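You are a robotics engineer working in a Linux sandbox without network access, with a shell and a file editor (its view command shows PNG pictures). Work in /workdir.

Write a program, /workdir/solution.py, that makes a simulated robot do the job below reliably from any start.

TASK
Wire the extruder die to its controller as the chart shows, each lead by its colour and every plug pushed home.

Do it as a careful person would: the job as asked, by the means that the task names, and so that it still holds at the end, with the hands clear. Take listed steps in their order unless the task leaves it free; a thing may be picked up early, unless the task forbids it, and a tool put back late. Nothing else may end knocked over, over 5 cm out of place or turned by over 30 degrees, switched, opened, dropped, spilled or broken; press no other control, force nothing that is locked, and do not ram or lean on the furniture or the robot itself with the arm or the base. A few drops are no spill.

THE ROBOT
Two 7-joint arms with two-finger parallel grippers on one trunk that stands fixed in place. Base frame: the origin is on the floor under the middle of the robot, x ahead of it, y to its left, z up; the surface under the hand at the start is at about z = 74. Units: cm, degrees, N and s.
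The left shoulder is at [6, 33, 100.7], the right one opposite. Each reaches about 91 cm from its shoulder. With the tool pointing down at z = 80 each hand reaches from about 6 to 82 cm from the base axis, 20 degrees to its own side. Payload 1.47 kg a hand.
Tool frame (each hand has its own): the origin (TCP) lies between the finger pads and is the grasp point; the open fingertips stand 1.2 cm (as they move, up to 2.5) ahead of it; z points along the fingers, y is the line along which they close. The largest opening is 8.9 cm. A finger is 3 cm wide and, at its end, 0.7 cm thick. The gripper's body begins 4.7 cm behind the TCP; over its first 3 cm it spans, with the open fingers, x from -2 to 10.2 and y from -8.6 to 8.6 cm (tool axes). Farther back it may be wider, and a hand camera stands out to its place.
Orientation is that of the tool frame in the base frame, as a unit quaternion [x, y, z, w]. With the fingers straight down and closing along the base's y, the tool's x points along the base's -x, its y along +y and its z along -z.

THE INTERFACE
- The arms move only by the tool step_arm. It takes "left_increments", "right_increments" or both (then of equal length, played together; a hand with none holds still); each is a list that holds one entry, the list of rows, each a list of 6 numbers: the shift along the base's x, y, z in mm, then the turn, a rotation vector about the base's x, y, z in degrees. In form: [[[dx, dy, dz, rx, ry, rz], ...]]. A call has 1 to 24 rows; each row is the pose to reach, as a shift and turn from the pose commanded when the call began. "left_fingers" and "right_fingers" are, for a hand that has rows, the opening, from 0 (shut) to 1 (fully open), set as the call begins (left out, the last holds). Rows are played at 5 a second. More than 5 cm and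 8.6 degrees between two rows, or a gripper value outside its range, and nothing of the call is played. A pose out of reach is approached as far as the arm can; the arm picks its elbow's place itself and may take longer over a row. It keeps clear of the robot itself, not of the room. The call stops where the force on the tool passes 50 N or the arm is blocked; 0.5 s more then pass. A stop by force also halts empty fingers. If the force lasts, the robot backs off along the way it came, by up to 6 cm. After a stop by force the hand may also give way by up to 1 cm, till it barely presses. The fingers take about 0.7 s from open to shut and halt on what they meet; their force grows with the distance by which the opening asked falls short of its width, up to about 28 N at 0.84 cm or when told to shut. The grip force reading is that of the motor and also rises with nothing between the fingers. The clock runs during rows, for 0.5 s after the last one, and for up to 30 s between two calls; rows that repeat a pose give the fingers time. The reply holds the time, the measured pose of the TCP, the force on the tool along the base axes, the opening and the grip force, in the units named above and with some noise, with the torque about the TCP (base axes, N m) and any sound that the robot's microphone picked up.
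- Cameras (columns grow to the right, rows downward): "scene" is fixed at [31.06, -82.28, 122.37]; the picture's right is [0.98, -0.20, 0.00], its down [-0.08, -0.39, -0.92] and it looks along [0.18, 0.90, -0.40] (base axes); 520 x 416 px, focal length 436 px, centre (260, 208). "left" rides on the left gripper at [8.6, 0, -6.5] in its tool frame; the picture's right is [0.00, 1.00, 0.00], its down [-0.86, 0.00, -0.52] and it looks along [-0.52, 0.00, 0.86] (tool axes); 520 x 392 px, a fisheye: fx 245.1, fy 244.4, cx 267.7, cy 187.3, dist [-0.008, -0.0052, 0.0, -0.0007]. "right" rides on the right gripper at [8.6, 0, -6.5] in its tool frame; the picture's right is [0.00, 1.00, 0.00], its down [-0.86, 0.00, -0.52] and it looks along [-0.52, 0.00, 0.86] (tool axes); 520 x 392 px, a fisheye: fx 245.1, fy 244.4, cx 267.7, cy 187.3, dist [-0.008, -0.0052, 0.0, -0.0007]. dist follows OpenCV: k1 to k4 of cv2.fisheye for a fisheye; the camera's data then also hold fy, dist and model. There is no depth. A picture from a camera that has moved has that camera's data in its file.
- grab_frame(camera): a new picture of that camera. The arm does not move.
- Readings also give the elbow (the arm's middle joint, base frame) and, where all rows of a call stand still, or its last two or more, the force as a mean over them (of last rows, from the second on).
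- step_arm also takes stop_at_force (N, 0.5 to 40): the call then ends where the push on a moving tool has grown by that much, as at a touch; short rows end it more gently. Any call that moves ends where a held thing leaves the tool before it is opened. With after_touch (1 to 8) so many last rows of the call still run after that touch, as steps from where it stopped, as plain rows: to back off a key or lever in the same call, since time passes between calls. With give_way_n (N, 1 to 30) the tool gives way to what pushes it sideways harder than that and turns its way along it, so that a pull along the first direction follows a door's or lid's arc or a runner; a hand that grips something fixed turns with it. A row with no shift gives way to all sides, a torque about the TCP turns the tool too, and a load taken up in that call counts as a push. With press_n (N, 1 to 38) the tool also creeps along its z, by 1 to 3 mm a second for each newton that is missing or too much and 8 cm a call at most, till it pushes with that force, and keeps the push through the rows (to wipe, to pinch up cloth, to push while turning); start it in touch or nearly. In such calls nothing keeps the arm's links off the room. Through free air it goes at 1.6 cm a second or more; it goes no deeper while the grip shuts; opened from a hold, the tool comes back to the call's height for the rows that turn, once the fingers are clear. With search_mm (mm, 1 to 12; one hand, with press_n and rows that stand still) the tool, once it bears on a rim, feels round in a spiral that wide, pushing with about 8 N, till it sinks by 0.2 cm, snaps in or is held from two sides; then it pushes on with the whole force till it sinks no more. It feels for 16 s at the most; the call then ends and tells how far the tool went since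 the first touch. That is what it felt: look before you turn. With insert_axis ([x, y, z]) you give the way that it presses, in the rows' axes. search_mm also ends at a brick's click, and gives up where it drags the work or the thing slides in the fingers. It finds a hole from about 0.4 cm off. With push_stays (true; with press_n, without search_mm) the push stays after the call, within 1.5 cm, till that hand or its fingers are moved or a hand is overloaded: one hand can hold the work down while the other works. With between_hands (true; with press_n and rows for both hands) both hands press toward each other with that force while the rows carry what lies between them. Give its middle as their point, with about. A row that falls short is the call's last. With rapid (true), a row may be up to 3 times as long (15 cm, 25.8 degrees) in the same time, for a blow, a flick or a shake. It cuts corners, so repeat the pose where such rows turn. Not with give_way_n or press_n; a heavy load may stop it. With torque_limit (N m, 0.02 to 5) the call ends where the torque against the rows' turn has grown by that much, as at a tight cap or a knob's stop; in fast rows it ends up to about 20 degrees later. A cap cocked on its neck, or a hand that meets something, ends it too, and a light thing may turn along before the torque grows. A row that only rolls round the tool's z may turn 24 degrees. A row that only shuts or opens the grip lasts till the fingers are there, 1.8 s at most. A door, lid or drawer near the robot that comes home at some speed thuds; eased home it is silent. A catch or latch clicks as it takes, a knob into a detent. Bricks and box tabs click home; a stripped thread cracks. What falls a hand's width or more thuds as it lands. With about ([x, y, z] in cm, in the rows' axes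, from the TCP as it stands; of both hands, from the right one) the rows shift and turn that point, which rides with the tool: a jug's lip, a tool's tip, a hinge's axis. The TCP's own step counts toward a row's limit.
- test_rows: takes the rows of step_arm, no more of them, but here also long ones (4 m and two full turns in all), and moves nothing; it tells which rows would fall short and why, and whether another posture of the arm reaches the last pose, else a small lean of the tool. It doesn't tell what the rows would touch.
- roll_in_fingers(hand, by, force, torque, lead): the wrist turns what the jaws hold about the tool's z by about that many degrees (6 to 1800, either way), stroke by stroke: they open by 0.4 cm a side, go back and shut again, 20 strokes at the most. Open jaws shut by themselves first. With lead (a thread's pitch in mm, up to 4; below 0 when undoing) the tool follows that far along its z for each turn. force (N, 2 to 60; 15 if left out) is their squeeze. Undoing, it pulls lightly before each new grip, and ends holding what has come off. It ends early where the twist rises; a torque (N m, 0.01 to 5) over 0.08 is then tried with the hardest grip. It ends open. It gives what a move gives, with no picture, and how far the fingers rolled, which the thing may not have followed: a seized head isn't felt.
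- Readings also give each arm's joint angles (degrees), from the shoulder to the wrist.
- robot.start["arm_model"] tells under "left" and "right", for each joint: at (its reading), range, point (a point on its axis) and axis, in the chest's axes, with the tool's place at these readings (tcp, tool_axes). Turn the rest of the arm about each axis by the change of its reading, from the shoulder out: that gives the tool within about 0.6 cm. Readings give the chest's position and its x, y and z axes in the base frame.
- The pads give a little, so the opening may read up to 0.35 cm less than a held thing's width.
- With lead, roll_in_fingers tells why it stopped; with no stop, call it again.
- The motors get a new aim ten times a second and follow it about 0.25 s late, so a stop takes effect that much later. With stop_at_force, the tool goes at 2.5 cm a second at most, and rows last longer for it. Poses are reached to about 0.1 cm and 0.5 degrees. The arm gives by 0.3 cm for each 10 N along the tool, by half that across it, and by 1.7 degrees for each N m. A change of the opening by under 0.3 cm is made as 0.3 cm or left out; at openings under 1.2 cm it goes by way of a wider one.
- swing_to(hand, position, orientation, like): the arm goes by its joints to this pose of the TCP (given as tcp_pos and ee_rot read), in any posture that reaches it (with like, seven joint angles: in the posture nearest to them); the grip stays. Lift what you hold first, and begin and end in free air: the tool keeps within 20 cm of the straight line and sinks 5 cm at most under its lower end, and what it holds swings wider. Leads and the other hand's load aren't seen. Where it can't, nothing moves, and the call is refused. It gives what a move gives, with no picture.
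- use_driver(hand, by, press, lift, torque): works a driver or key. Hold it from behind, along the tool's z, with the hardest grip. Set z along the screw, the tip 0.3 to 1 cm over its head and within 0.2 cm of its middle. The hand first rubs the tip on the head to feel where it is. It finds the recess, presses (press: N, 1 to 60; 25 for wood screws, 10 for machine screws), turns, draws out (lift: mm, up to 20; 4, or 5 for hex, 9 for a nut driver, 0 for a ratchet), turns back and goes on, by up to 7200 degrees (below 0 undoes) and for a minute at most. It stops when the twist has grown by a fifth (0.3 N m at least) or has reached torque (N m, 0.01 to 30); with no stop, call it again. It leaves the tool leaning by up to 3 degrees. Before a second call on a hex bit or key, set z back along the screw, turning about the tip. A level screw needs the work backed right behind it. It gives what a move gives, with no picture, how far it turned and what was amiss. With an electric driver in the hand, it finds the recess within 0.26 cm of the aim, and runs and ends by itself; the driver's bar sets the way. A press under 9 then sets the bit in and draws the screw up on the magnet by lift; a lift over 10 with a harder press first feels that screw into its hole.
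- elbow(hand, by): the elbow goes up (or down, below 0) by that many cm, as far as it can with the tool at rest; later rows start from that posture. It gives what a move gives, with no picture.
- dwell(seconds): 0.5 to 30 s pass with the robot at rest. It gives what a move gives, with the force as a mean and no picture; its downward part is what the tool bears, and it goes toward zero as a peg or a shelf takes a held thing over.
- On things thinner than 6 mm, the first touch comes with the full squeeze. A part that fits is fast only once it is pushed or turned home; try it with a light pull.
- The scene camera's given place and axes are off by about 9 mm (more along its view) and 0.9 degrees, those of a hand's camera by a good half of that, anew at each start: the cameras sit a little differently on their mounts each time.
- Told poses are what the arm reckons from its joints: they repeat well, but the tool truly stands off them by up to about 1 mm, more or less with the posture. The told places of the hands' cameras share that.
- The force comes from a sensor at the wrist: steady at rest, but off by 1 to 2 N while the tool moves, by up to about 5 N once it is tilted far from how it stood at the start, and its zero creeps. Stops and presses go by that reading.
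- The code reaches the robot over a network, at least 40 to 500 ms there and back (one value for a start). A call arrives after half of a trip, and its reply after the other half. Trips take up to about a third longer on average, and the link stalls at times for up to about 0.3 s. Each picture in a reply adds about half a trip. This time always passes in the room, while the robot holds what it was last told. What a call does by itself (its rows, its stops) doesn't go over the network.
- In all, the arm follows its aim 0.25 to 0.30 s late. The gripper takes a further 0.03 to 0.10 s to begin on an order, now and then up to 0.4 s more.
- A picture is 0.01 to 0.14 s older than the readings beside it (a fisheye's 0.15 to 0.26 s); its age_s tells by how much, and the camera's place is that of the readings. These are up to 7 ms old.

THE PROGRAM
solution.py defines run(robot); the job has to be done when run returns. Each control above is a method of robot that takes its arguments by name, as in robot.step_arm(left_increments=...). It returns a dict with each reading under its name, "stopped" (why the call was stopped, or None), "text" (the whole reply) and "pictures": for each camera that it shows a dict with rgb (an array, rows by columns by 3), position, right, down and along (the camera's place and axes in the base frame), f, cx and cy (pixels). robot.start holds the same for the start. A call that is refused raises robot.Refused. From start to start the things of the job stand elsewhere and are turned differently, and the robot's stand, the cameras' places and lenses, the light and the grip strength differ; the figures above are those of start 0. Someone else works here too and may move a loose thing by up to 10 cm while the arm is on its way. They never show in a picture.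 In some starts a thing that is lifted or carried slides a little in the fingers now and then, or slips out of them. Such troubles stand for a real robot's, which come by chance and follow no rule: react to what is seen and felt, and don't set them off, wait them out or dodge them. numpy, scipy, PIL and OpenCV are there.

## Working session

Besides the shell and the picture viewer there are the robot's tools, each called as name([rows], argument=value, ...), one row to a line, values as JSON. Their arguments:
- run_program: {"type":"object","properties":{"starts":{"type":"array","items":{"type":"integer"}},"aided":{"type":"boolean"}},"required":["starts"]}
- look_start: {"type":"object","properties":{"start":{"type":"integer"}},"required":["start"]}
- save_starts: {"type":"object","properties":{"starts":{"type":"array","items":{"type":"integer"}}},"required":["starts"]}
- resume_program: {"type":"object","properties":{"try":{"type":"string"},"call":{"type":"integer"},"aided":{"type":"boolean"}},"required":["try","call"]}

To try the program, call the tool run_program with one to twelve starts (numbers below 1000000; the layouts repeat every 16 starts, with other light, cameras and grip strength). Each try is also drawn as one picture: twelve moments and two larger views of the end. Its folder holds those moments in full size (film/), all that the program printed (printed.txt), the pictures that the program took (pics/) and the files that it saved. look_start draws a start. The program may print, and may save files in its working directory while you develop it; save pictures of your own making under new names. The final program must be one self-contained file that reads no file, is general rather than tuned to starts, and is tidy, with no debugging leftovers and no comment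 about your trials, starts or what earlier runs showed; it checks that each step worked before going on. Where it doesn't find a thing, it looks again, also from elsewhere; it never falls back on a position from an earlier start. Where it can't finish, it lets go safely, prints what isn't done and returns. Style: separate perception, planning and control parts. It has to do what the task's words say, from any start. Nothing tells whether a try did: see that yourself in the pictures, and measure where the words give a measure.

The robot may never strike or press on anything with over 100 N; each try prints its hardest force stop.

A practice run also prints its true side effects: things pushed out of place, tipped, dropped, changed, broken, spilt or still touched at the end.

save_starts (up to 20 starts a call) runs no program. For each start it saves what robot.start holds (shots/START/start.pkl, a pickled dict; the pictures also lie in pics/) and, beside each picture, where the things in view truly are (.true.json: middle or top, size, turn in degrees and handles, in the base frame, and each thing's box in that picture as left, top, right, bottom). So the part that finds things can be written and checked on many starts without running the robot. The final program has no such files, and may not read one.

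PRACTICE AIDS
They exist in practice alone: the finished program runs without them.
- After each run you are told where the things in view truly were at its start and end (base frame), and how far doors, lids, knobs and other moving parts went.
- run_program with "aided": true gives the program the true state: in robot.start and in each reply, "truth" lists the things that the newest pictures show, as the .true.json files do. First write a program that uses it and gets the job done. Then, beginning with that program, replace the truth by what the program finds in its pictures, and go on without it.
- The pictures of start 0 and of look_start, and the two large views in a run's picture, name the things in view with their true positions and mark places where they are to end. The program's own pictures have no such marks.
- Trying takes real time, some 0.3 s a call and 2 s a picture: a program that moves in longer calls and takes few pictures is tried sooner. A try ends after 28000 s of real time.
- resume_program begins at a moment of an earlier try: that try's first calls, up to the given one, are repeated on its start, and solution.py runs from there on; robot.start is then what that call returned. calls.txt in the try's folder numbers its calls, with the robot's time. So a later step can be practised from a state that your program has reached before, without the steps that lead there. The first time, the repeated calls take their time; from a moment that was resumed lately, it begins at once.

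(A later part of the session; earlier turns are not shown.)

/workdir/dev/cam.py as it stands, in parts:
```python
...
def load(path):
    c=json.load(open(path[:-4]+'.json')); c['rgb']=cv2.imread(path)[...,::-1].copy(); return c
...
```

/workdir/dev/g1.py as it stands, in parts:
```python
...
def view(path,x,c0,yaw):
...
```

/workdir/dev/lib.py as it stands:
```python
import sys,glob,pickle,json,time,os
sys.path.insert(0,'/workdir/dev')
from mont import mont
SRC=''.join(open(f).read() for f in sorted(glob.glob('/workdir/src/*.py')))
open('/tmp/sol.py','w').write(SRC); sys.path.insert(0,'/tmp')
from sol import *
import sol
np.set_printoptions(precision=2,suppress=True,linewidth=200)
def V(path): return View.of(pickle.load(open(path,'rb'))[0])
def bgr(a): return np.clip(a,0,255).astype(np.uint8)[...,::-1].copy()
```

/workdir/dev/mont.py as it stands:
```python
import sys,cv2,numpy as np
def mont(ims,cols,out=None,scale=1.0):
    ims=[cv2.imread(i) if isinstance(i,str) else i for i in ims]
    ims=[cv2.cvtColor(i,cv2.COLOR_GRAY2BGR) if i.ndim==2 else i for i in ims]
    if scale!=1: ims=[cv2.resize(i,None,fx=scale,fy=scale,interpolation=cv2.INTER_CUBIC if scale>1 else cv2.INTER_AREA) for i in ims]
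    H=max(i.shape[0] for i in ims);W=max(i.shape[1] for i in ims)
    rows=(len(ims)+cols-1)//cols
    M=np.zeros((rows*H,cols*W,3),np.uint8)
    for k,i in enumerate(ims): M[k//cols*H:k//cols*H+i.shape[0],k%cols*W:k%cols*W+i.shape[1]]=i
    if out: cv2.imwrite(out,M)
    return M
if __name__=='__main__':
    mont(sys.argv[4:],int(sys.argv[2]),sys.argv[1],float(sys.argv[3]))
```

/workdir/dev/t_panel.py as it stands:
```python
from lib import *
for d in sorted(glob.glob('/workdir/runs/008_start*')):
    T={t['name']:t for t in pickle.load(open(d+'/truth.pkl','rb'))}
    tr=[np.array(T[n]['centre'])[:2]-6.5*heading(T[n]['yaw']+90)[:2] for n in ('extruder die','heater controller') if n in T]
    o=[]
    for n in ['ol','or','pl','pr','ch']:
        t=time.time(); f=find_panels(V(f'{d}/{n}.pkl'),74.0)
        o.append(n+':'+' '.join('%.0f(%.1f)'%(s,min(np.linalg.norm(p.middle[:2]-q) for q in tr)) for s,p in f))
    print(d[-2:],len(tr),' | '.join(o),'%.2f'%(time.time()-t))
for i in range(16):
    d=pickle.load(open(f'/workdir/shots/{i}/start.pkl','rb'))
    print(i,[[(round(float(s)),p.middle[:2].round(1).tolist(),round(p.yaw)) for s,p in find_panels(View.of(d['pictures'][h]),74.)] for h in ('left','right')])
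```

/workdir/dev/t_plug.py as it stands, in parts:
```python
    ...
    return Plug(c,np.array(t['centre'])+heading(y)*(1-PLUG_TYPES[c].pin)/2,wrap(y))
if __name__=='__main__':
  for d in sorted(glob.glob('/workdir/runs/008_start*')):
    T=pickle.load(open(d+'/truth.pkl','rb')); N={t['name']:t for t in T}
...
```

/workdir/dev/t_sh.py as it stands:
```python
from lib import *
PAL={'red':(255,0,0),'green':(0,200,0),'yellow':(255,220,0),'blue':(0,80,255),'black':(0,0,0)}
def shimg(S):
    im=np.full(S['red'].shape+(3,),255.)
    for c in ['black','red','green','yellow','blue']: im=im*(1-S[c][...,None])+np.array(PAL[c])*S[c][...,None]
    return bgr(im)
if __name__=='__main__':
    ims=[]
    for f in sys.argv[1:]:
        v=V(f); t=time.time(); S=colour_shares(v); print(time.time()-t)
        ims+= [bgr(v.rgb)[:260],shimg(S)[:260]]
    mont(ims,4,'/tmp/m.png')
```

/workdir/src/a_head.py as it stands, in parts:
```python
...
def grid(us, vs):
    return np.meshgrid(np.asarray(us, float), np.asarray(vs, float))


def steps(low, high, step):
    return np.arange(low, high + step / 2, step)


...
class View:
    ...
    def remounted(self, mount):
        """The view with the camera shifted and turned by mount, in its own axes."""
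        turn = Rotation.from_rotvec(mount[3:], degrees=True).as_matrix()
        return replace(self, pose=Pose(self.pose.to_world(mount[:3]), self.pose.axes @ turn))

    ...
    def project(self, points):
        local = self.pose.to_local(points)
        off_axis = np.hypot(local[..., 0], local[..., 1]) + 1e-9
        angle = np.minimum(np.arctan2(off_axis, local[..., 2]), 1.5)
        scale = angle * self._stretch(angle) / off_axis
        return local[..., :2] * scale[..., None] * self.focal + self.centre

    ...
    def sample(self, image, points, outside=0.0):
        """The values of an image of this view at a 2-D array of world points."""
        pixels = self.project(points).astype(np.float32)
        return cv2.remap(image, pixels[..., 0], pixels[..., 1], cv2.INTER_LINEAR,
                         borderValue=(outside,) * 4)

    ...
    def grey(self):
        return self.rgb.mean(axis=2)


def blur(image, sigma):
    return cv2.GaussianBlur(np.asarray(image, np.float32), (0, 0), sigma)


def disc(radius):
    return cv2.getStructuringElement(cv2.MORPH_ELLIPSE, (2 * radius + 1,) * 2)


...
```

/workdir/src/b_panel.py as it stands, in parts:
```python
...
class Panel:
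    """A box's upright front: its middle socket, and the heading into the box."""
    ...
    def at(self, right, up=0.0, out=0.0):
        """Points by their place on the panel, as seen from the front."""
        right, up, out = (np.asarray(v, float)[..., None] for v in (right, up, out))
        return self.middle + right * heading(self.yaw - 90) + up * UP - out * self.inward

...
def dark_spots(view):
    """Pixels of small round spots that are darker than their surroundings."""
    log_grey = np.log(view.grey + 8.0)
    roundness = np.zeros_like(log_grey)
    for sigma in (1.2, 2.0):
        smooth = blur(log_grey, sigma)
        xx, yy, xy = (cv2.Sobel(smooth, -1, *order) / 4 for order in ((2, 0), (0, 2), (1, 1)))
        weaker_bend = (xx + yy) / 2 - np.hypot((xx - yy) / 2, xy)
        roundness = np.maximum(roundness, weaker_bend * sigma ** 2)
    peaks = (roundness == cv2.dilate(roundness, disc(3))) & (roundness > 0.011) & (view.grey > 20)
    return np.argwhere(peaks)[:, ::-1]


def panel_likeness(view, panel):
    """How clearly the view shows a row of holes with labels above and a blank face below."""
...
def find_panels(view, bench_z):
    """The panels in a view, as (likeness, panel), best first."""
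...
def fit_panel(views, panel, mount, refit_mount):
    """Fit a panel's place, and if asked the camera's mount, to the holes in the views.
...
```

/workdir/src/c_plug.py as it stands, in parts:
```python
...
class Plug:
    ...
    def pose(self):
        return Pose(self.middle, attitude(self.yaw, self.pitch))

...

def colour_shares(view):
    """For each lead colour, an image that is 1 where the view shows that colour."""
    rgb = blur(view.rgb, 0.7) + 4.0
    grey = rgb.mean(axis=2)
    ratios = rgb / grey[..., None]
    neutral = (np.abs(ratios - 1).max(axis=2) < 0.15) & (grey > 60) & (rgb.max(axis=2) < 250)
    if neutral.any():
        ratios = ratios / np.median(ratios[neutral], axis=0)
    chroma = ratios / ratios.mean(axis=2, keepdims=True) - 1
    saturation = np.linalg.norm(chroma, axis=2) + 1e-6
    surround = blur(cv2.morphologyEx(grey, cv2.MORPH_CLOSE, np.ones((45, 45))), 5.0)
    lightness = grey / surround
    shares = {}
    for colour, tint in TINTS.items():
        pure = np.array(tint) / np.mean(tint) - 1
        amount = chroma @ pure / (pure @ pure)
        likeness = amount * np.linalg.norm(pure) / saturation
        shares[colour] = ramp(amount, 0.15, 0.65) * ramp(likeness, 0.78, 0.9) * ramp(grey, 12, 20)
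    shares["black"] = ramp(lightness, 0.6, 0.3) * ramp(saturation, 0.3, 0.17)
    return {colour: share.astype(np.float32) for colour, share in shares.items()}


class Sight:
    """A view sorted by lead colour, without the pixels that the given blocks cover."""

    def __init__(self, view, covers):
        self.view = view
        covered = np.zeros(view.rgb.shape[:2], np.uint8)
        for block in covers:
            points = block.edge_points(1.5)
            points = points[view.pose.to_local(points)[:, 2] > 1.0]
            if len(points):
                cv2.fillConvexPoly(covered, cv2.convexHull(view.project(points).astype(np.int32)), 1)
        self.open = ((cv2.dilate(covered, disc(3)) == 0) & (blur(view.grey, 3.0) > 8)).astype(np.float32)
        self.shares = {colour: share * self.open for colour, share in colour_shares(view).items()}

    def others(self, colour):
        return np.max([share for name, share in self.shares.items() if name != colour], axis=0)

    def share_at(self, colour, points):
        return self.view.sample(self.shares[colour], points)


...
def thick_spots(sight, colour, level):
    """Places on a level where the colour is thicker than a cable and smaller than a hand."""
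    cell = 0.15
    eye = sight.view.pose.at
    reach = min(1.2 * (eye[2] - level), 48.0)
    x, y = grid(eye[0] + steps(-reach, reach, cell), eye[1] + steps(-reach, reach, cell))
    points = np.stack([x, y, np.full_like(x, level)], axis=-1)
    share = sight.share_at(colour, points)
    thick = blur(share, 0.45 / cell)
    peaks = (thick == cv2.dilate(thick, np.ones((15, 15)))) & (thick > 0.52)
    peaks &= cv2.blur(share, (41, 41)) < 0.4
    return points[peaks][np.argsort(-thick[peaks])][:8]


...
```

```bash
cd /workdir && python3 - <<'EOF'
p='/workdir/src/c_plug.py'
s=open(p).read()
s=s.replace('''def colour_shares(view):
    """For each lead colour, an image that is 1 where the view shows that colour."""''','''def colour_shares(view):
    """Images that are 1 where the view shows each lead's colour, and one for pale grey."""''')
s=s.replace('''    return {colour: share.astype(np.float32) for colour, share in shares.items()}
''','''    pale = (saturation < 0.15) & (lightness > 0.55) & (grey > 0.33 * np.percentile(grey, 85))
    return {colour: share.astype(np.float32) for colour, share in shares.items()}, pale.astype(np.uint8)
''')
s=s.replace('''        self.open = ((cv2.dilate(covered, disc(3)) == 0) & (blur(view.grey, 3.0) > 8)).astype(np.float32)
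        self.shares = {colour: share * self.open for colour, share in colour_shares(view).items()}
''','''        shares, pale = colour_shares(view)
        plug_size = int(np.clip(2.0 * view.focal[0] / (view.pose.at[2] - BENCH_Z), 8, 28))
        pale = cv2.morphologyEx(pale, cv2.MORPH_OPEN, disc(1))
        bench = cv2.morphologyEx(pale, cv2.MORPH_CLOSE, disc(plug_size))
        self.open = (bench & (cv2.dilate(covered, disc(3)) == 0)).astype(np.float32)
        self.shares = {colour: share * self.open for colour, share in shares.items()}
''')
s=s.replace('''    """A view sorted by lead colour, without the pixels that the given blocks cover."""''','''    """A view sorted by lead colour, where it shows the bench and the given blocks don't hide it."""''')
s=s.replace('''    peaks &= cv2.blur(share, (41, 41)) < 0.4
''','''    peaks &= (cv2.blur(share, (41, 41)) < 0.4) & (np.hypot(x - eye[0], y - eye[1]) < reach)
''')
open(p,'w').write(s)
p='/workdir/dev/t_plug.py'
s=open(p).read()
s=s.replace("        t=N[n];","        if n not in N: continue\n        t=N[n];")
s=s.replace("        miss=","        IM.append((bgr(v.rgb*(0.5+0.5*s.open[...,None])),[(v.project(q.middle),x) for (q,m),x in zip(F,o)],d[-2:]+n))\n        miss=")
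s=s.replace("if __name__","IM=[]\nif __name__")
s+='''  ims=[]
  for im,L,n in IM:
    if n in sys.argv:
        for u,x in L: cv2.putText(im,x,tuple(u.astype(int)+[5,-5]),0,0.35,(255,0,255)); cv2.circle(im,tuple(u.astype(int)),2,(255,0,255),-1)
        ims.append(im)
  if ims: mont(ims,3,'/tmp/m.png')
'''
open(p,'w').write(s)
EOF
cd dev && python3 t_plug.py 17or 18or 19or 25ol 25or 29or | cut -c1-220
```

```text
17 ol 0.6s blu84(0.7,-1) yel84(0.7,0) bla83(40.2,169)!! gre81(0.7,-1) red80(0.8,-0) bla77(0.7,-1) bla72(0.9,-1) yel64(18.6,5)!! 
17 or 1.0s yel83(0.3,-2) blu82(0.1,0) red82(0.2,-0) bla80(46.6,143)!! gre80(0.1,0) bla80(0.2,-1) yel78(7.2,-160)!! bla77(35.4,156)!! yel77(20.4,-10)!! yel59(5.8,9)!! 
18 ol 0.7s yel84(0.8,-0) blu82(0.8,-2) red81(0.8,-1) red80(0.8,-1) gre78(1.0,1) gre78(1.0,-0) yel77(1.0,-1) bla74(0.9,1) bla73(1.1,-0) 
18 or 0.9s yel85(0.7,0) red83(0.7,-0) gre78(0.8,1) bla76(0.8,-0) bla69(58.9,-69)!! bla69(59.8,-77)!! bla56(57.4,-163)!! MISS blue
19 ol 0.5s yel82(0.4,1) blu82(0.1,-1) red81(0.3,-0) gre77(0.3,-1) bla77(0.5,-1) red73(1.0,-0) bla72(0.9,-1) 
19 or 0.5s yel84(1.0,-0) blu82(1.0,1) red81(0.8,1) gre79(0.9,1) yel77(1.1,0) bla76(0.7,-1) blu74(0.9,-1) 
20 ol 0.5s yel84(0.6,1) blu82(0.8,0) red82(0.6,0) gre79(0.9,0) MISS black
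20 or 0.7s yel84(0.6,-1) blu82(0.8,1) red81(0.8,1) gre80(0.7,1) yel79(1.5,-0) blu78(1.6,-2) gre77(1.6,-1) MISS black
21 ol 0.4s yel86(0.7,1) red82(0.2,1) blu81(0.4,1) gre78(0.4,1) bla78(0.6,1) 
21 or 0.7s yel87(0.5,-1) red84(0.8,-0) blu83(1.0,0) gre81(1.0,0) yel81(1.0,1) bla79(1.2,1) red79(1.2,-0) bla77(1.3,1) gre76(1.3,-0) 
22 ol 0.7s yel85(0.6,0) bla85(34.5,-171)!! blu84(0.4,-1) red83(0.6,-0) gre81(0.4,-0) bla79(0.1,0) yel77(25.1,7)!! gre76(0.9,1) 
22 or 1.0s yel84(0.5,0) blu83(0.5,0) red82(0.5,-0) gre81(0.5,-0) yel81(0.8,0) bla81(34.9,-169)!! yel80(15.3,-6)!! bla79(0.4,1) yel72(14.0,-172)!! bla72(0.7,-0) yel68(12.1,-170)!! 
23 ol 0.4s yel86(0.6,1) red82(0.6,0) blu80(0.7,-0) MISS green black
23 or 0.6s yel83(0.9,0) blu82(1.0,0) red81(0.9,1) yel79(0.8,-0) bla77(1.1,-0) blu77(0.8,-2) MISS green
24 ol 0.6s red88(0.1,1) yel85(0.2,-0) blu83(0.3,-1) gre80(0.2,-1) bla78(0.1,1) gre77(0.4,-0) yel77(0.7,-2) blu76(0.4,1) 
24 or 0.5s yel86(0.5,0) blu84(0.2,0) red83(0.7,-0) gre82(0.2,0) red82(0.6,1) MISS black
25 ol 0.9s yel84(0.5,0) blu81(0.5,-0) gre81(0.6,-0) bla80(36.7,166)!! yel80(0.2,-2) red79(0.6,-1) yel78(12.3,163)!! blu78(0.4,0) red78(0.4,0) yel75(14.8,1)!! bla74(0.6,-1) 
25 or 0.8s yel85(0.3,-1) blu83(0.3,-1) yel83(35.8,-21)!! red81(0.4,-0) yel81(16.5,-176)!! gre80(0.5,-1) bla80(32.4,-174)!! bla76(0.4,0) yel67(20.9,-15)!! 
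26 ol 0.5s yel84(0.2,-0) red82(0.1,-1) blu82(0.6,-1) yel79(0.3,1) blu78(0.4,1) MISS green black
26 or 0.8s yel83(0.1,0) blu81(0.1,-1) red81(0.0,0) yel66(17.3,-175)!! yel63(14.9,-3)!! bla55(46.0,-170)!! MISS green black
29 ol 0.5s yel86(0.4,-0) red82(0.3,-1) blu81(0.3,-1) gre81(0.3,-1) blu78(0.8,1) MISS black
29 or 0.7s yel83(0.5,-1) blu82(0.7,0) red80(0.7,0) gre80(0.6,0) bla76(0.8,-0) red76(1.0,-2) 
48 ol 0.8s yel85(0.8,0) blu84(0.8,-0) bla83(19.7,164)!! red82(0.8,1) gre81(0.4,-0) yel80(1.0,-1) bla78(0.6,-1) gre76(0.9,1) yel73(12.0,166)!! yel68(12.7,5)!! 
48 or 1.1s yel85(0.1,0) blu83(0.3,-1) red82(0.2,-1) bla81(31.0,176)!! gre81(0.3,0) bla81(0.3,-0) bla80(27.7,171)!! yel79(31.4,-10)!! blu78(0.3,1) yel78(14.5,-172)!! red75(0.4,1) bla72(0.5,-1) yel67(17.5,-1)!! yel58(15.9,
```

View /tmp/m.png

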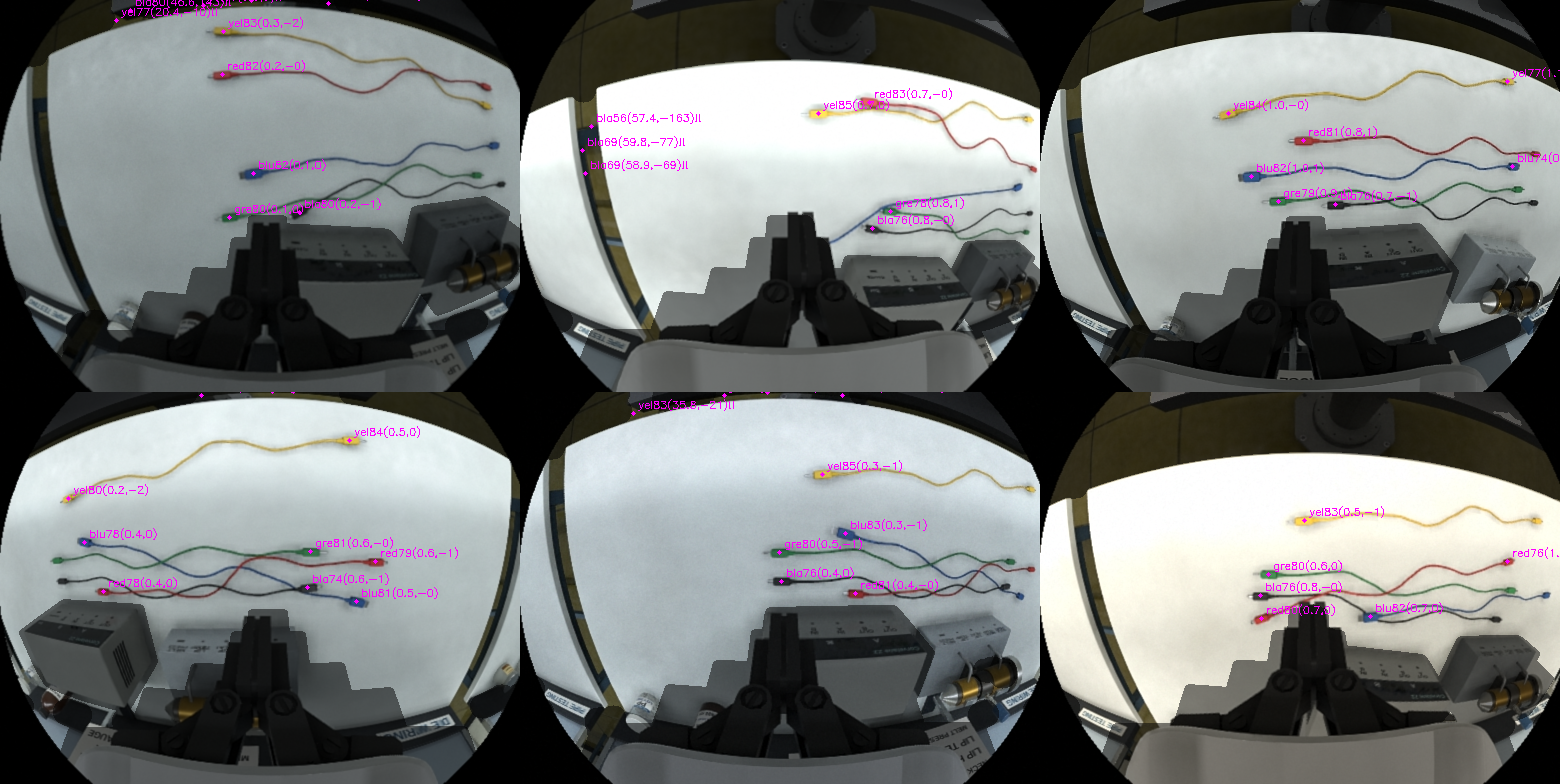

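```bash
cd /workdir && python3 - <<'EOF'
p='/workdir/src/c_plug.py'
s=open(p).read()
s=s.replace('''        bench = cv2.morphologyEx(pale, cv2.MORPH_CLOSE, disc(plug_size))
        self.open = (bench & (cv2.dilate(covered, disc(3)) == 0)).astype(np.float32)
''','''        bench = cv2.morphologyEx(np.pad(pale, 30), cv2.MORPH_CLOSE, disc(plug_size))[30:-30, 30:-30]
        self.uncovered = (cv2.dilate(covered, disc(3)) == 0).astype(np.float32)
        self.open = self.uncovered * bench
        self.bare = self.uncovered * pale
''')
s=s.replace('''    peaks &= (cv2.blur(share, (41, 41)) < 0.4) & (np.hypot(x - eye[0], y - eye[1]) < reach)
''','''    bare, uncovered = (cv2.blur(sight.view.sample(image, points), (45, 45)) for image in (sight.bare, sight.uncovered))
    peaks &= (bare > 0.55 * uncovered) & (np.hypot(x - eye[0], y - eye[1]) < reach)
''')
open(p,'w').write(s)
EOF
cd dev && python3 t_plug.py | grep -E '!!|MISS' | sed -E 's/ [a-z]+[0-9]+\([-0-9.,]+\)( |$)/ /g; s/ [a-z]+[0-9]+\([-0-9.,]+\)( |$)/ /g;s/ [a-z]+[0-9]+\([-0-9.,]+\)( |$)/ /g'| cut -c1-150; cat e3.py | head -40; cat ba1.py | head -60
```

```text
18 or 0.7s MISS blue
20 ol 0.8s MISS black
20 or 0.9s MISS black
23 ol 0.6s MISS green black
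23 or 0.9s MISS green
24 or 0.8s MISS black
26 ol 0.7s MISS green black
26 or 0.8s yel66(17.3,-175)!! yel63(14.9,-3)!! MISS green black
29 ol 0.6s MISS black
PIN={'red':.95,'black':.95,'green':1.4,'yellow':1.4,'blue':.9}
PAN={'right':(np.array([56.27,-11.33,78.9]),-5.75,['black','red','yellow','green','blue']),'left':(np.array([54.98,21.05,78.75]),5.2,['red','green','black','yellow','blue'])}
T=14
def tcp_for(c,yaw):
    R=tool_R(yaw,T)
    corner=c+0.95*hd(yaw)+[0,0,-0.6+0.12+3*np.sin(np.radians(T))]
    return corner-R@[-1.5,0,2.49],R
def run(robot):
    g=Rig(robot)
    truth=robot.start['truth']
    for col,h in [('black','right'),('black','left'),('green','left'),('blue','right')]:
        g.grab('scene')
        ts=[t for t in g.last['truth'] if t['name']==col+' plug']
        t=max(ts,key=lambda t:t['centre'][1]*(1 if h=='left' else -1)); log('=====',col,h,t)
        yaw=t['yaw']+90; c=np.array(t['centre'])+hd(yaw)*(1.0-PIN[col])/2
        p,R=tcp_for(c,yaw)
        g.move(h,p+[0,0,14],R,fingers=0.3); g.move(h,p+[0,0,3],R); g.grab(h,f'{col}{h}0')
        g.move(h,p,R,step=1.5); g.grab(h,f'{col}{h}1')
        g.raw(h,[[0]*6],0.0,'close'); g.grab(h,f'{col}{h}2')
        g.move(h,p+[0,0,7],R); g.grab(h,f'{col}{h}3')
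        o,py,order=PAN[h]; n=hd(py); hole=o+hd(py-90)*4*(order.index(col)-2)
        p,R=tcp_for(hole-n*(1.4+PIN[col]+0.4),py)
        g.move(h,p-n*4+[0,0,3],R); g.grab(h,f'{col}{h}4')
        g.move(h,p,R,step=2); g.grab(h,f'{col}{h}5')
        log('home tcp',p+n*(PIN[col]+0.4))
        for k in range(12):
            r=g.raw(h,[np.r_[n*2,0,0,0]]*3,tag='push')
            if np.linalg.norm(r[h+'_contact_force'])>30: break
        g.grab(h,f'{col}{h}6')
        g.raw(h,[np.r_[-n*3,0,0,0]]*3,tag='relax')
        g.raw(h,[np.r_[-n*1,0,0,0]]*3,tag='relax')
        g.raw(h,[[0]*6],0.27,'open'); g.grab(h,f'{col}{h}7')
        p,R=g.pose(h); g.move(h,p-R[:,2]*5,R); g.grab(h,f'{col}{h}8')
        g.move(h,[40,25 if h=='left' else -25,100],tool_R(0,0))
        g.grab(h,f'{col}{h}9')
    g.grab('scene','s')
import sys; sys.path.insert(0,'/workdir/dev')
from cam import *; from mont import mont
from scipy.optimize import least_squares
from scipy.spatial.transform import Rotation as Rot
from scipy import ndimage as ni
def corrected(c,x):
    A=axes(c); d=dict(c); d['position']=np.array(c['position'])+x[:3]@A
    B=Rot.from_rotvec(x[3:6],degrees=True).as_matrix().T@A
    d['right'],d['down'],d['along']=B; return d
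def holes(p,sp):
    a=np.radians(p[3]); u=np.array([np.sin(a),-np.cos(a),0])
    return np.array(p[:3])+np.outer(sp,u),u
def detect(c,p,sp,rad):
    H,u=holes(p,sp); out=[]
    for k,h in enumerate(H):
        res=0.04
        w=warp(c,h,u,[0,0,1],(-1.6,1.601),(-1.2,1.201),res).astype(float).mean(2)
        w=ni.gaussian_filter(w,1.0)
        bg=np.percentile(w,65)
        if bg<35: continue
        dk=1-w/bg
        lab,n=ni.label(dk>0.2)
        best=None
        for j in range(1,n+1):
            m=lab==j
            ys,xs=np.nonzero(m)
            if ys.min()==0 or xs.min()==0 or ys.max()==m.shape[0]-1 or xs.max()==m.shape[1]-1: continue
            if m.sum()<30: continue
            cy,cx=ys.mean()*res-1.2,xs.mean()*res-1.6
            if np.hypot(cx,cy)>rad: continue
            m=ni.binary_dilation(m,iterations=3); wt=np.clip(dk-0.05,0,None)*m
            cy,cx=ni.center_of_mass(wt); cy=cy*res-1.2; cx=cx*res-1.6
            if best is None or np.hypot(cx,cy)<np.hypot(*best[:2]): best=(cx,cy,(dk*m).sum()*res*res/dk[m].max())
        if best and (dk>0.25).mean()<0.25: out.append((k,project(c,h+best[0]*u+[0,0,best[1]]),best[2]))
    return out
def solve(run,h,views,verbose=True):
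    cs=[pickle.load(open(f'{run}/{h}{k}.pkl','rb'))[0] for k in views]
    cx,cy,yaw,z=(62.8,-11.9,-6,79.6) if h=='right' else (61.5,21.6,5,78.5)
    a=np.radians(yaw); x=np.r_[np.zeros(6),cx-6.5*np.cos(a),cy-6.5*np.sin(a),z,yaw,4.15]
    for it in range(4):
        sp=np.arange(-2,3)*x[10]
        obs=[(i,k,uv,ar) for i,c in enumerate(cs) for k,uv,ar in detect(corrected(c,x),x[6:10],sp,0.9 if it==0 else 0.4)]
        def f(x):
            H,_=holes(x[6:10],np.arange(-2,3)*x[10]); cc=[corrected(c,x) for c in cs]
            return np.concatenate([project(cc[i],H[k])-uv for i,k,uv,_ in obs]+[x[:6]/0.5*0.3])
        r=least_squares(f,x,loss='soft_l1',f_scale=0.5); x=r.x
    e=r.fun[:-6].reshape(-1,2)
    print(run[-7:],h,len(obs),'cam',x[:6].round(2),'panel',x[6:].round(3),'rms',np.sqrt((e**2).mean()).round(2))
    if verbose:
        print('   per view',[ (views[i],e[[j for j,o in enumerate(obs) if o[0]==i]].mean(0).round(1).tolist()) for i in range(len(cs)) if any(o[0]==i for o in obs)])
        print('   dia',[np.round(2*np.sqrt(np.median([o[3] for o in obs if o[1]==k])/np.pi),2) for k in range(5)])
    return x
if __name__=='__main__':
  out={}
  for run in ['runs/003_start0','runs/003_start16','runs/003_start32']:
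    for h in ['right','left']:
        out[run,h]=solve(run,h,list(range(13)))
        solve(run,h,[1,2,4,12],False)
  pickle.dump(out,open('dev/ba1.pkl','wb'))
```

```bash
cd /workdir && sed -n '/^def run/,$p' runs/003_start0/solution.py; python3 dev/mont.py /tmp/m.png 5 0.62 runs/003_start16/left{0,1,2,3,4,5,6,7,8,9,10,11,12}.png runs/003_start32/right{1,2}.png; python3 -c "
import pickle,numpy as np
np.set_printoptions(precision=2,suppress=True,linewidth=200)
for k,v in pickle.load(open('dev/ba1.pkl','rb')).items(): print(k,v)"
```

```text
def run(robot):
    g=Rig(robot)
    T={t['name']:t for t in robot.start['truth']}
    g.move('right',[42,-14,100],tool_R(0,10)); g.move('left',[42,22,100],tool_R(0,10))
    known={0:((62.8,-11.9,-6),(61.5,21.6,5))}
    for h,(cx,cy,yaw) in zip(['right','left'],known[0]):
        a=np.radians(yaw); n=np.array([np.cos(a),np.sin(a),0]); u=np.array([np.sin(a),-np.cos(a),0])
        o=np.array([cx,cy,79.])-6.5*n
        k=0
        for dy,back,side,up,tilt,f in [(0,9,0,8,15,1),(0,5,0,6,15,1),(35,7,0,7,15,1),(60,7,-3,7,10,1),(-35,7,0,7,15,1),(-60,7,3,7,10,1),(0,8,0,5,40,1),(0,10,0,6,-10,1),(0,5,5,5,15,1),(0,5,-5,5,15,1),(0,6,0,6,15,0.15),(0,6,0,6,15,0.3),(0,14,0,14,15,1)]:
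            g.move(h,o-back*n+side*u+[0,0,up],tool_R(yaw+dy,tilt),fingers=f); g.last=robot.dwell(seconds=0.5); g.grab(h,f'{h}{k}'); k+=1
        g.move(h,[42,-24 if h=='right' else 24,100],tool_R(0,10))
    # the right camera looks at the left hand from its side
    g.move('left',[45,12,88],tool_R(0,0),fingers=0.15)
    for k,(p,yaw,tilt) in enumerate([([45,-3,92],90,30),([40,-3,92],75,40)]):
        g.move('right',p,tool_R(yaw,tilt)); g.grab('right',f'side{k}')
    g.grab('scene','s')
('runs/003_start0', 'right') [ -0.02  -0.43   1.04  -0.05  -0.07  -0.08  56.24 -11.36  78.87  -5.78   4.  ]
('runs/003_start0', 'left') [-0.06  0.24  0.56 -0.11  0.05 -0.06 54.97 21.05 78.73  5.2   4.  ]
('runs/003_start16', 'right') [ -0.28  -0.16   0.38  -0.13   0.02  -0.05  56.3  -11.26  78.91  -5.7    4.01]
('runs/003_start16', 'left') [-0.15 -0.01 -1.47  0.56  0.44 -0.13 54.99 20.91 78.66  5.12  4.01]
('runs/003_start32', 'right') [ -0.27  -0.01  -0.6    0.03   0.54   0.15  56.28 -11.33  78.98  -5.75   4.  ]
('runs/003_start32', 'left') [-0.49  0.21 -0.8  -0.64 -0.03  0.13 55.03 21.1  78.78  5.3   4.  ]
```

View /tmp/m.png

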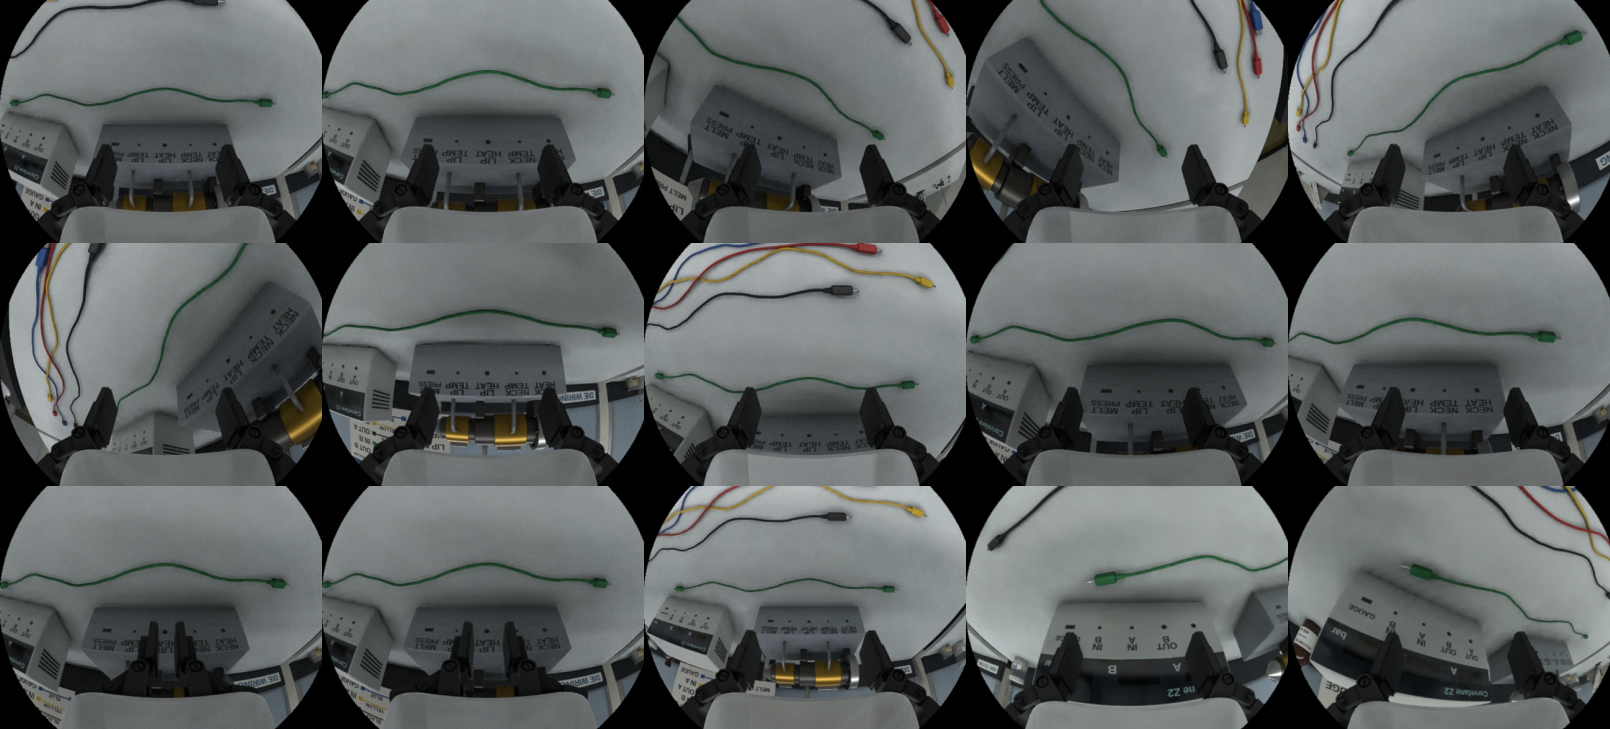

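```bash
cd /workdir/dev && cat > t_fit.py <<'EOF'
from lib import *
ref=pickle.load(open('ba1.pkl','rb'))
for (run,h),x in ref.items():
    vs=[V(f'../{run}/{h}{k}.pkl') for k in (12,6,1,2,4)]
    F=find_panels(vs[0],74.0); p=min(F,key=lambda f:np.linalg.norm(f[1].middle-x[6:9]))[1]
    p=Panel(np.r_[p.middle[:2],x[8]],p.yaw); m=np.zeros(6); t=time.time(); ns=[]
    p0=p
    for n in range(1,6):
        p,m,holes=fit_panel(vs[:n],p,m,True); ns.append(len(holes))
    print(run[-7:],h,ns,'seed err',p0.middle-x[6:9],'dm',m-x[:6],'dp',p.middle-x[6:9],'%.2f'%(p.yaw-x[9]),'%.1fs'%(time.time()-t), [round(float(np.median([a for v,k,a in holes if k==j] or [0])),2) for j in range(5)])
EOF
python3 t_fit.py
```

```text
_start0 right [5, 10, 15, 20, 25] seed err [-0.1   0.15  0.  ] dm [-0.13  0.01 -0.02  0.05  0.28 -0.1 ] dp [-0.01 -0.03  0.  ] 0.13 1.0s [0.3, 0.3, 0.16, 0.15, 0.68]
_start0 left [5, 10, 14, 19, 24] seed err [-1.12 -0.23  0.  ] dm [ 0.01 -0.02  0.01 -0.05  0.07 -0.1 ] dp [0.02 0.03 0.  ] 0.18 1.0s [0.28, 0.12, 0.28, 0.13, 0.68]
start16 right [5, 10, 15, 20, 25] seed err [0.47 0.39 0.  ] dm [-0.04 -0.03  0.03 -0.07  0.06 -0.02] dp [-0.01 -0.02  0.  ] 0.02 1.0s [0.3, 0.32, 0.16, 0.16, 0.71]
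start16 left [5, 8, 11, 11, 15] seed err [  2.27 -32.34   0.  ] dm [-0.12 -0.15 -0.02 -0.08  0.19 -0.37] dp [  1.39 -32.31   0.  ] -10.44 0.9s [0.3, 0.32, 0.22, 0.24, 0.7]
start32 right [5, 10, 15, 20, 25] seed err [0.91 0.02 0.  ] dm [-0.05 -0.02 -0.   -0.04  0.01  0.04] dp [-0.01 -0.05  0.  ] -0.08 1.0s [0.31, 0.31, 0.15, 0.15, 0.71]
start32 left [0, 10, 13, 18, 23] seed err [0.63 0.77 0.  ] dm [ 0.03 -0.01  0.01 -0.01 -0.1   0.07] dp [-0.   -0.02  0.  ] -0.15 1.0s [0.28, 0.13, 0.28, 0.13, 0.69]
```

```bash
cd /workdir/dev && cat > t_dbg.py <<'EOF'
from lib import *
ref=pickle.load(open('ba1.pkl','rb'))
ims=[]
for run,h in [('runs/003_start16','left'),('runs/003_start32','left')]:
  x=ref[run,h]
  for k in (12,6,0):
    v=V(f'../{run}/{h}{k}.pkl'); F=find_panels(v,74.0)
    P=Panel(x[6:9],x[9]); vv=v.remounted(x[:6])
    print(run,k,[(round(float(s),1),p.middle) for s,p in F],'true lik',panel_likeness(vv,P))
    im=cv2.resize(bgr(v.rgb*1.8)[150:300,120:420],None,fx=2,fy=2)
    for u in dark_spots(v): cv2.circle(im,tuple(((u-[120,150])*2).astype(int)),5,(0,0,255))
    ims.append(im)
mont(ims,3,'/tmp/m.png')
EOF
python3 t_dbg.py
```

```text
runs/003_start16 12 [(13.4, array([ 57.25, -11.43,  78.01]))] true lik 15.164666
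runs/003_start16 6 [(19.1, array([56.83, 21.23, 78.26]))] true lik 19.402002
runs/003_start16 0 [(10.5, array([56.6 , 21.22, 77.57])), (8.3, array([ 57.29, -11.34,  77.87]))] true lik 10.841212
runs/003_start32 12 [(17.2, array([55.66, 21.87, 77.4 ])), (15.6, array([ 56.74, -10.61,  77.87]))] true lik 17.821497
runs/003_start32 6 [(16.8, array([56.12, 21.95, 77.98]))] true lik 18.72077
runs/003_start32 0 [(17.2, array([ 56.69, -10.68,  77.92])), (11.5, array([55.67, 21.86, 77.56]))] true lik 11.39666
```

View /tmp/m.png

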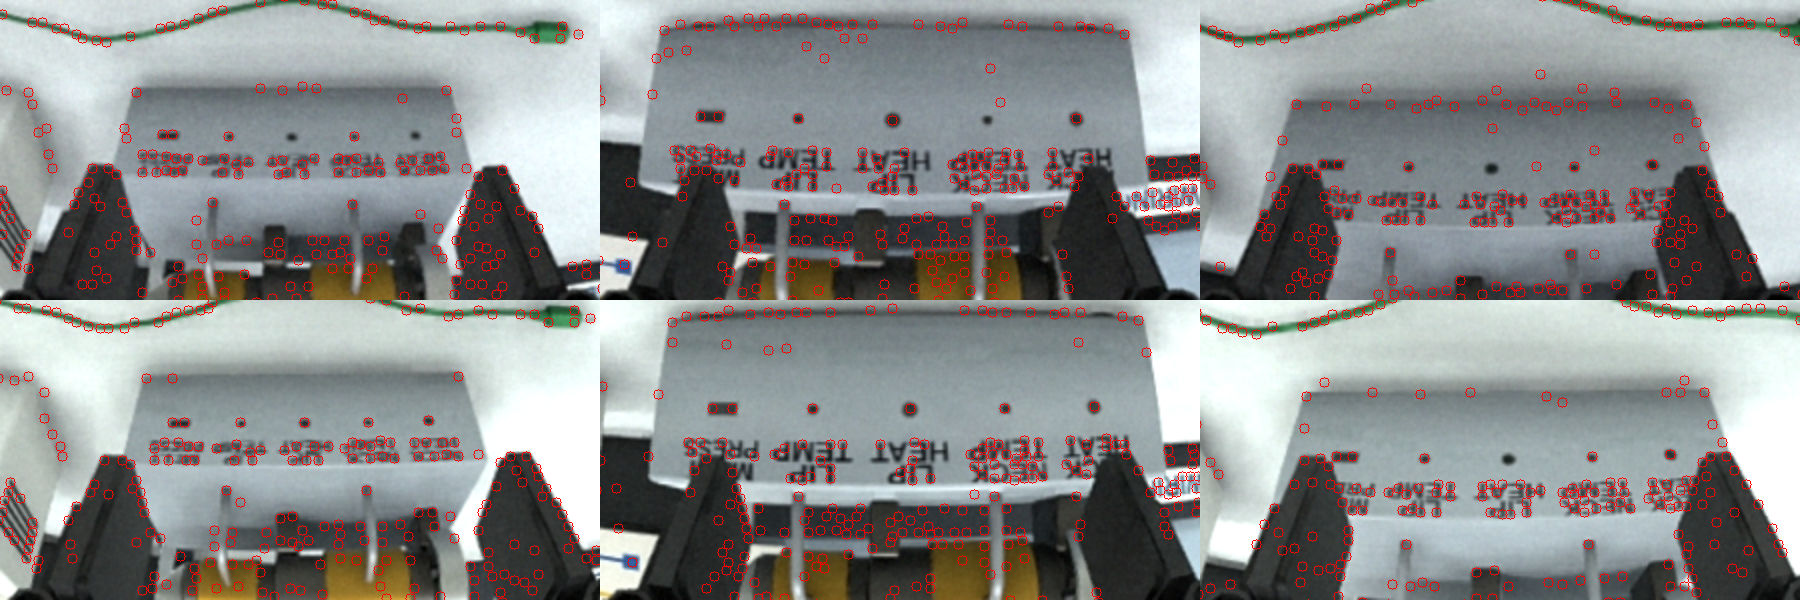

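```bash
cd /workdir && sed -i 's/ & (view.grey > 20)/ \& (blur(view.grey, 4.0) > 25)/' src/b_panel.py && cd dev && python3 t_fit.py | cut -c1-170 && python3 t_panel.py | head -12 | cut -c1-150 && cat > t_ch0.py <<'EOF'
from lib import *
from t_sh import shimg
ims=[]
for s in (17,18,20,23,26,48):
    v=V(f'../runs/008_start{s}/ch.pkl')
    y,z=grid(steps(-35,35,0.15),steps(0,45,0.15))
    pts=np.stack([np.full_like(y,83),-y,125-z],-1)
    im=bgr(v.sample(v.rgb,pts)); ims.append(im)
ref=pickle.load(open('ba1.pkl','rb'))
for (run,h),x in list(ref.items())[:3]:
    L=[]
    for k in (12,6,0):
        v=V(f'../{run}/{h}{k}.pkl').remounted(x[:6]); P=Panel(x[6:9],x[9])
        r,u=grid(steps(-11.6,11.6,0.05),steps(-4,1,0.05)); L.append(bgr(v.sample(v.rgb,P.at(r,-u))))
    ims.append(np.vstack(L))
mont(ims,3,'/tmp/m.png')
EOF
python3 t_ch0.py
```

```text
_start0 right [5, 10, 15, 20, 25] seed err [-0.1   0.15  0.  ] dm [-0.13  0.01 -0.02  0.05  0.28 -0.1 ] dp [-0.01 -0.03  0.  ] 0.13 1.0s [0.3, 0.3, 0.16, 0.15, 0.68]
_start0 left [5, 10, 14, 19, 24] seed err [-1.12 -0.23  0.  ] dm [ 0.01 -0.02  0.01 -0.05  0.07 -0.1 ] dp [0.02 0.03 0.  ] 0.18 1.0s [0.28, 0.12, 0.28, 0.13, 0.68]
start16 right [5, 10, 15, 20, 25] seed err [0.47 0.39 0.  ] dm [-0.04 -0.03  0.03 -0.07  0.06 -0.02] dp [-0.01 -0.02  0.  ] 0.02 1.0s [0.3, 0.32, 0.16, 0.16, 0.71]
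start16 left [5, 10, 13, 18, 23] seed err [1.62 0.15 0.  ] dm [-0.04 -0.03  0.04 -0.08  0.04  0.1 ] dp [ 0.02 -0.03  0.  ] -0.16 1.1s [0.27, 0.14, 0.28, 0.13, 0.66]
start32 right [5, 10, 15, 20, 25] seed err [0.91 0.02 0.  ] dm [-0.05 -0.02 -0.   -0.04  0.01  0.04] dp [-0.01 -0.05  0.  ] -0.08 1.2s [0.31, 0.31, 0.15, 0.15, 0.71]
start32 left [0, 10, 13, 18, 23] seed err [0.63 0.77 0.  ] dm [ 0.03 -0.01  0.01 -0.01 -0.1   0.07] dp [-0.   -0.02  0.  ] -0.15 1.0s [0.28, 0.13, 0.28, 0.13, 0.69]
17 2 ol:14(0.8) | or:9(0.1) | pl:21(0.5) 19(1.2) | pr:16(0.4) 8(1.0) | ch: 0.22
18 2 ol:14(0.9) | or:9(0.7) | pl:4(1.0) | pr: | ch:15(0.5) 6(0.1) 0.13
19 1 ol:9(0.4) | or: | pl:20(0.7) 14(34.7) | pr:23(0.6) 10(34.5) | ch:10(34.2) 0.36
20 1 ol:8(0.1) | or:7(28.8) | pl:14(0.4) | pr:17(0.7) | ch:13(28.2) 0.39
21 1 ol: | or: | pl:7(0.9) | pr:13(0.2) 10(23.7) | ch:10(24.0) 0.24
22 2 ol:8(0.6) 7(0.2) | or:5(0.2) | pl:15(1.6) 15(0.6) | pr:20(0.5) 12(0.3) | ch: 0.14
23 2 ol:5(0.8) | or:7(0.9) | pl:9(1.0) 8(0.5) | pr:19(1.4) 11(1.3) | ch:19(1.0) 12(1.5) 0.58
24 2 ol:5(0.3) | or: | pl:12(0.9) 10(0.2) | pr:13(1.4) 6(0.4) | ch:5(0.9) 0.19
25 1 ol:6(0.6) | or:8(29.1) | pl:17(29.3) 14(0.6) | pr:20(0.5) 14(28.8) | ch: 0.56
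26 1 ol:9(0.2) | or:10(0.3) | pl: | pr: | ch:16(0.8) 9(31.7) 0.19
29 2 ol:10(0.3) | or: | pl:12(0.5) | pr:8(0.2) 7(0.9) | ch:17(0.9) 8(0.7) 0.32
48 2 ol:7(0.5) | or:5(0.2) | pl:15(0.5) 13(1.6) | pr:17(0.6) 12(0.4) | ch: 0.76
```

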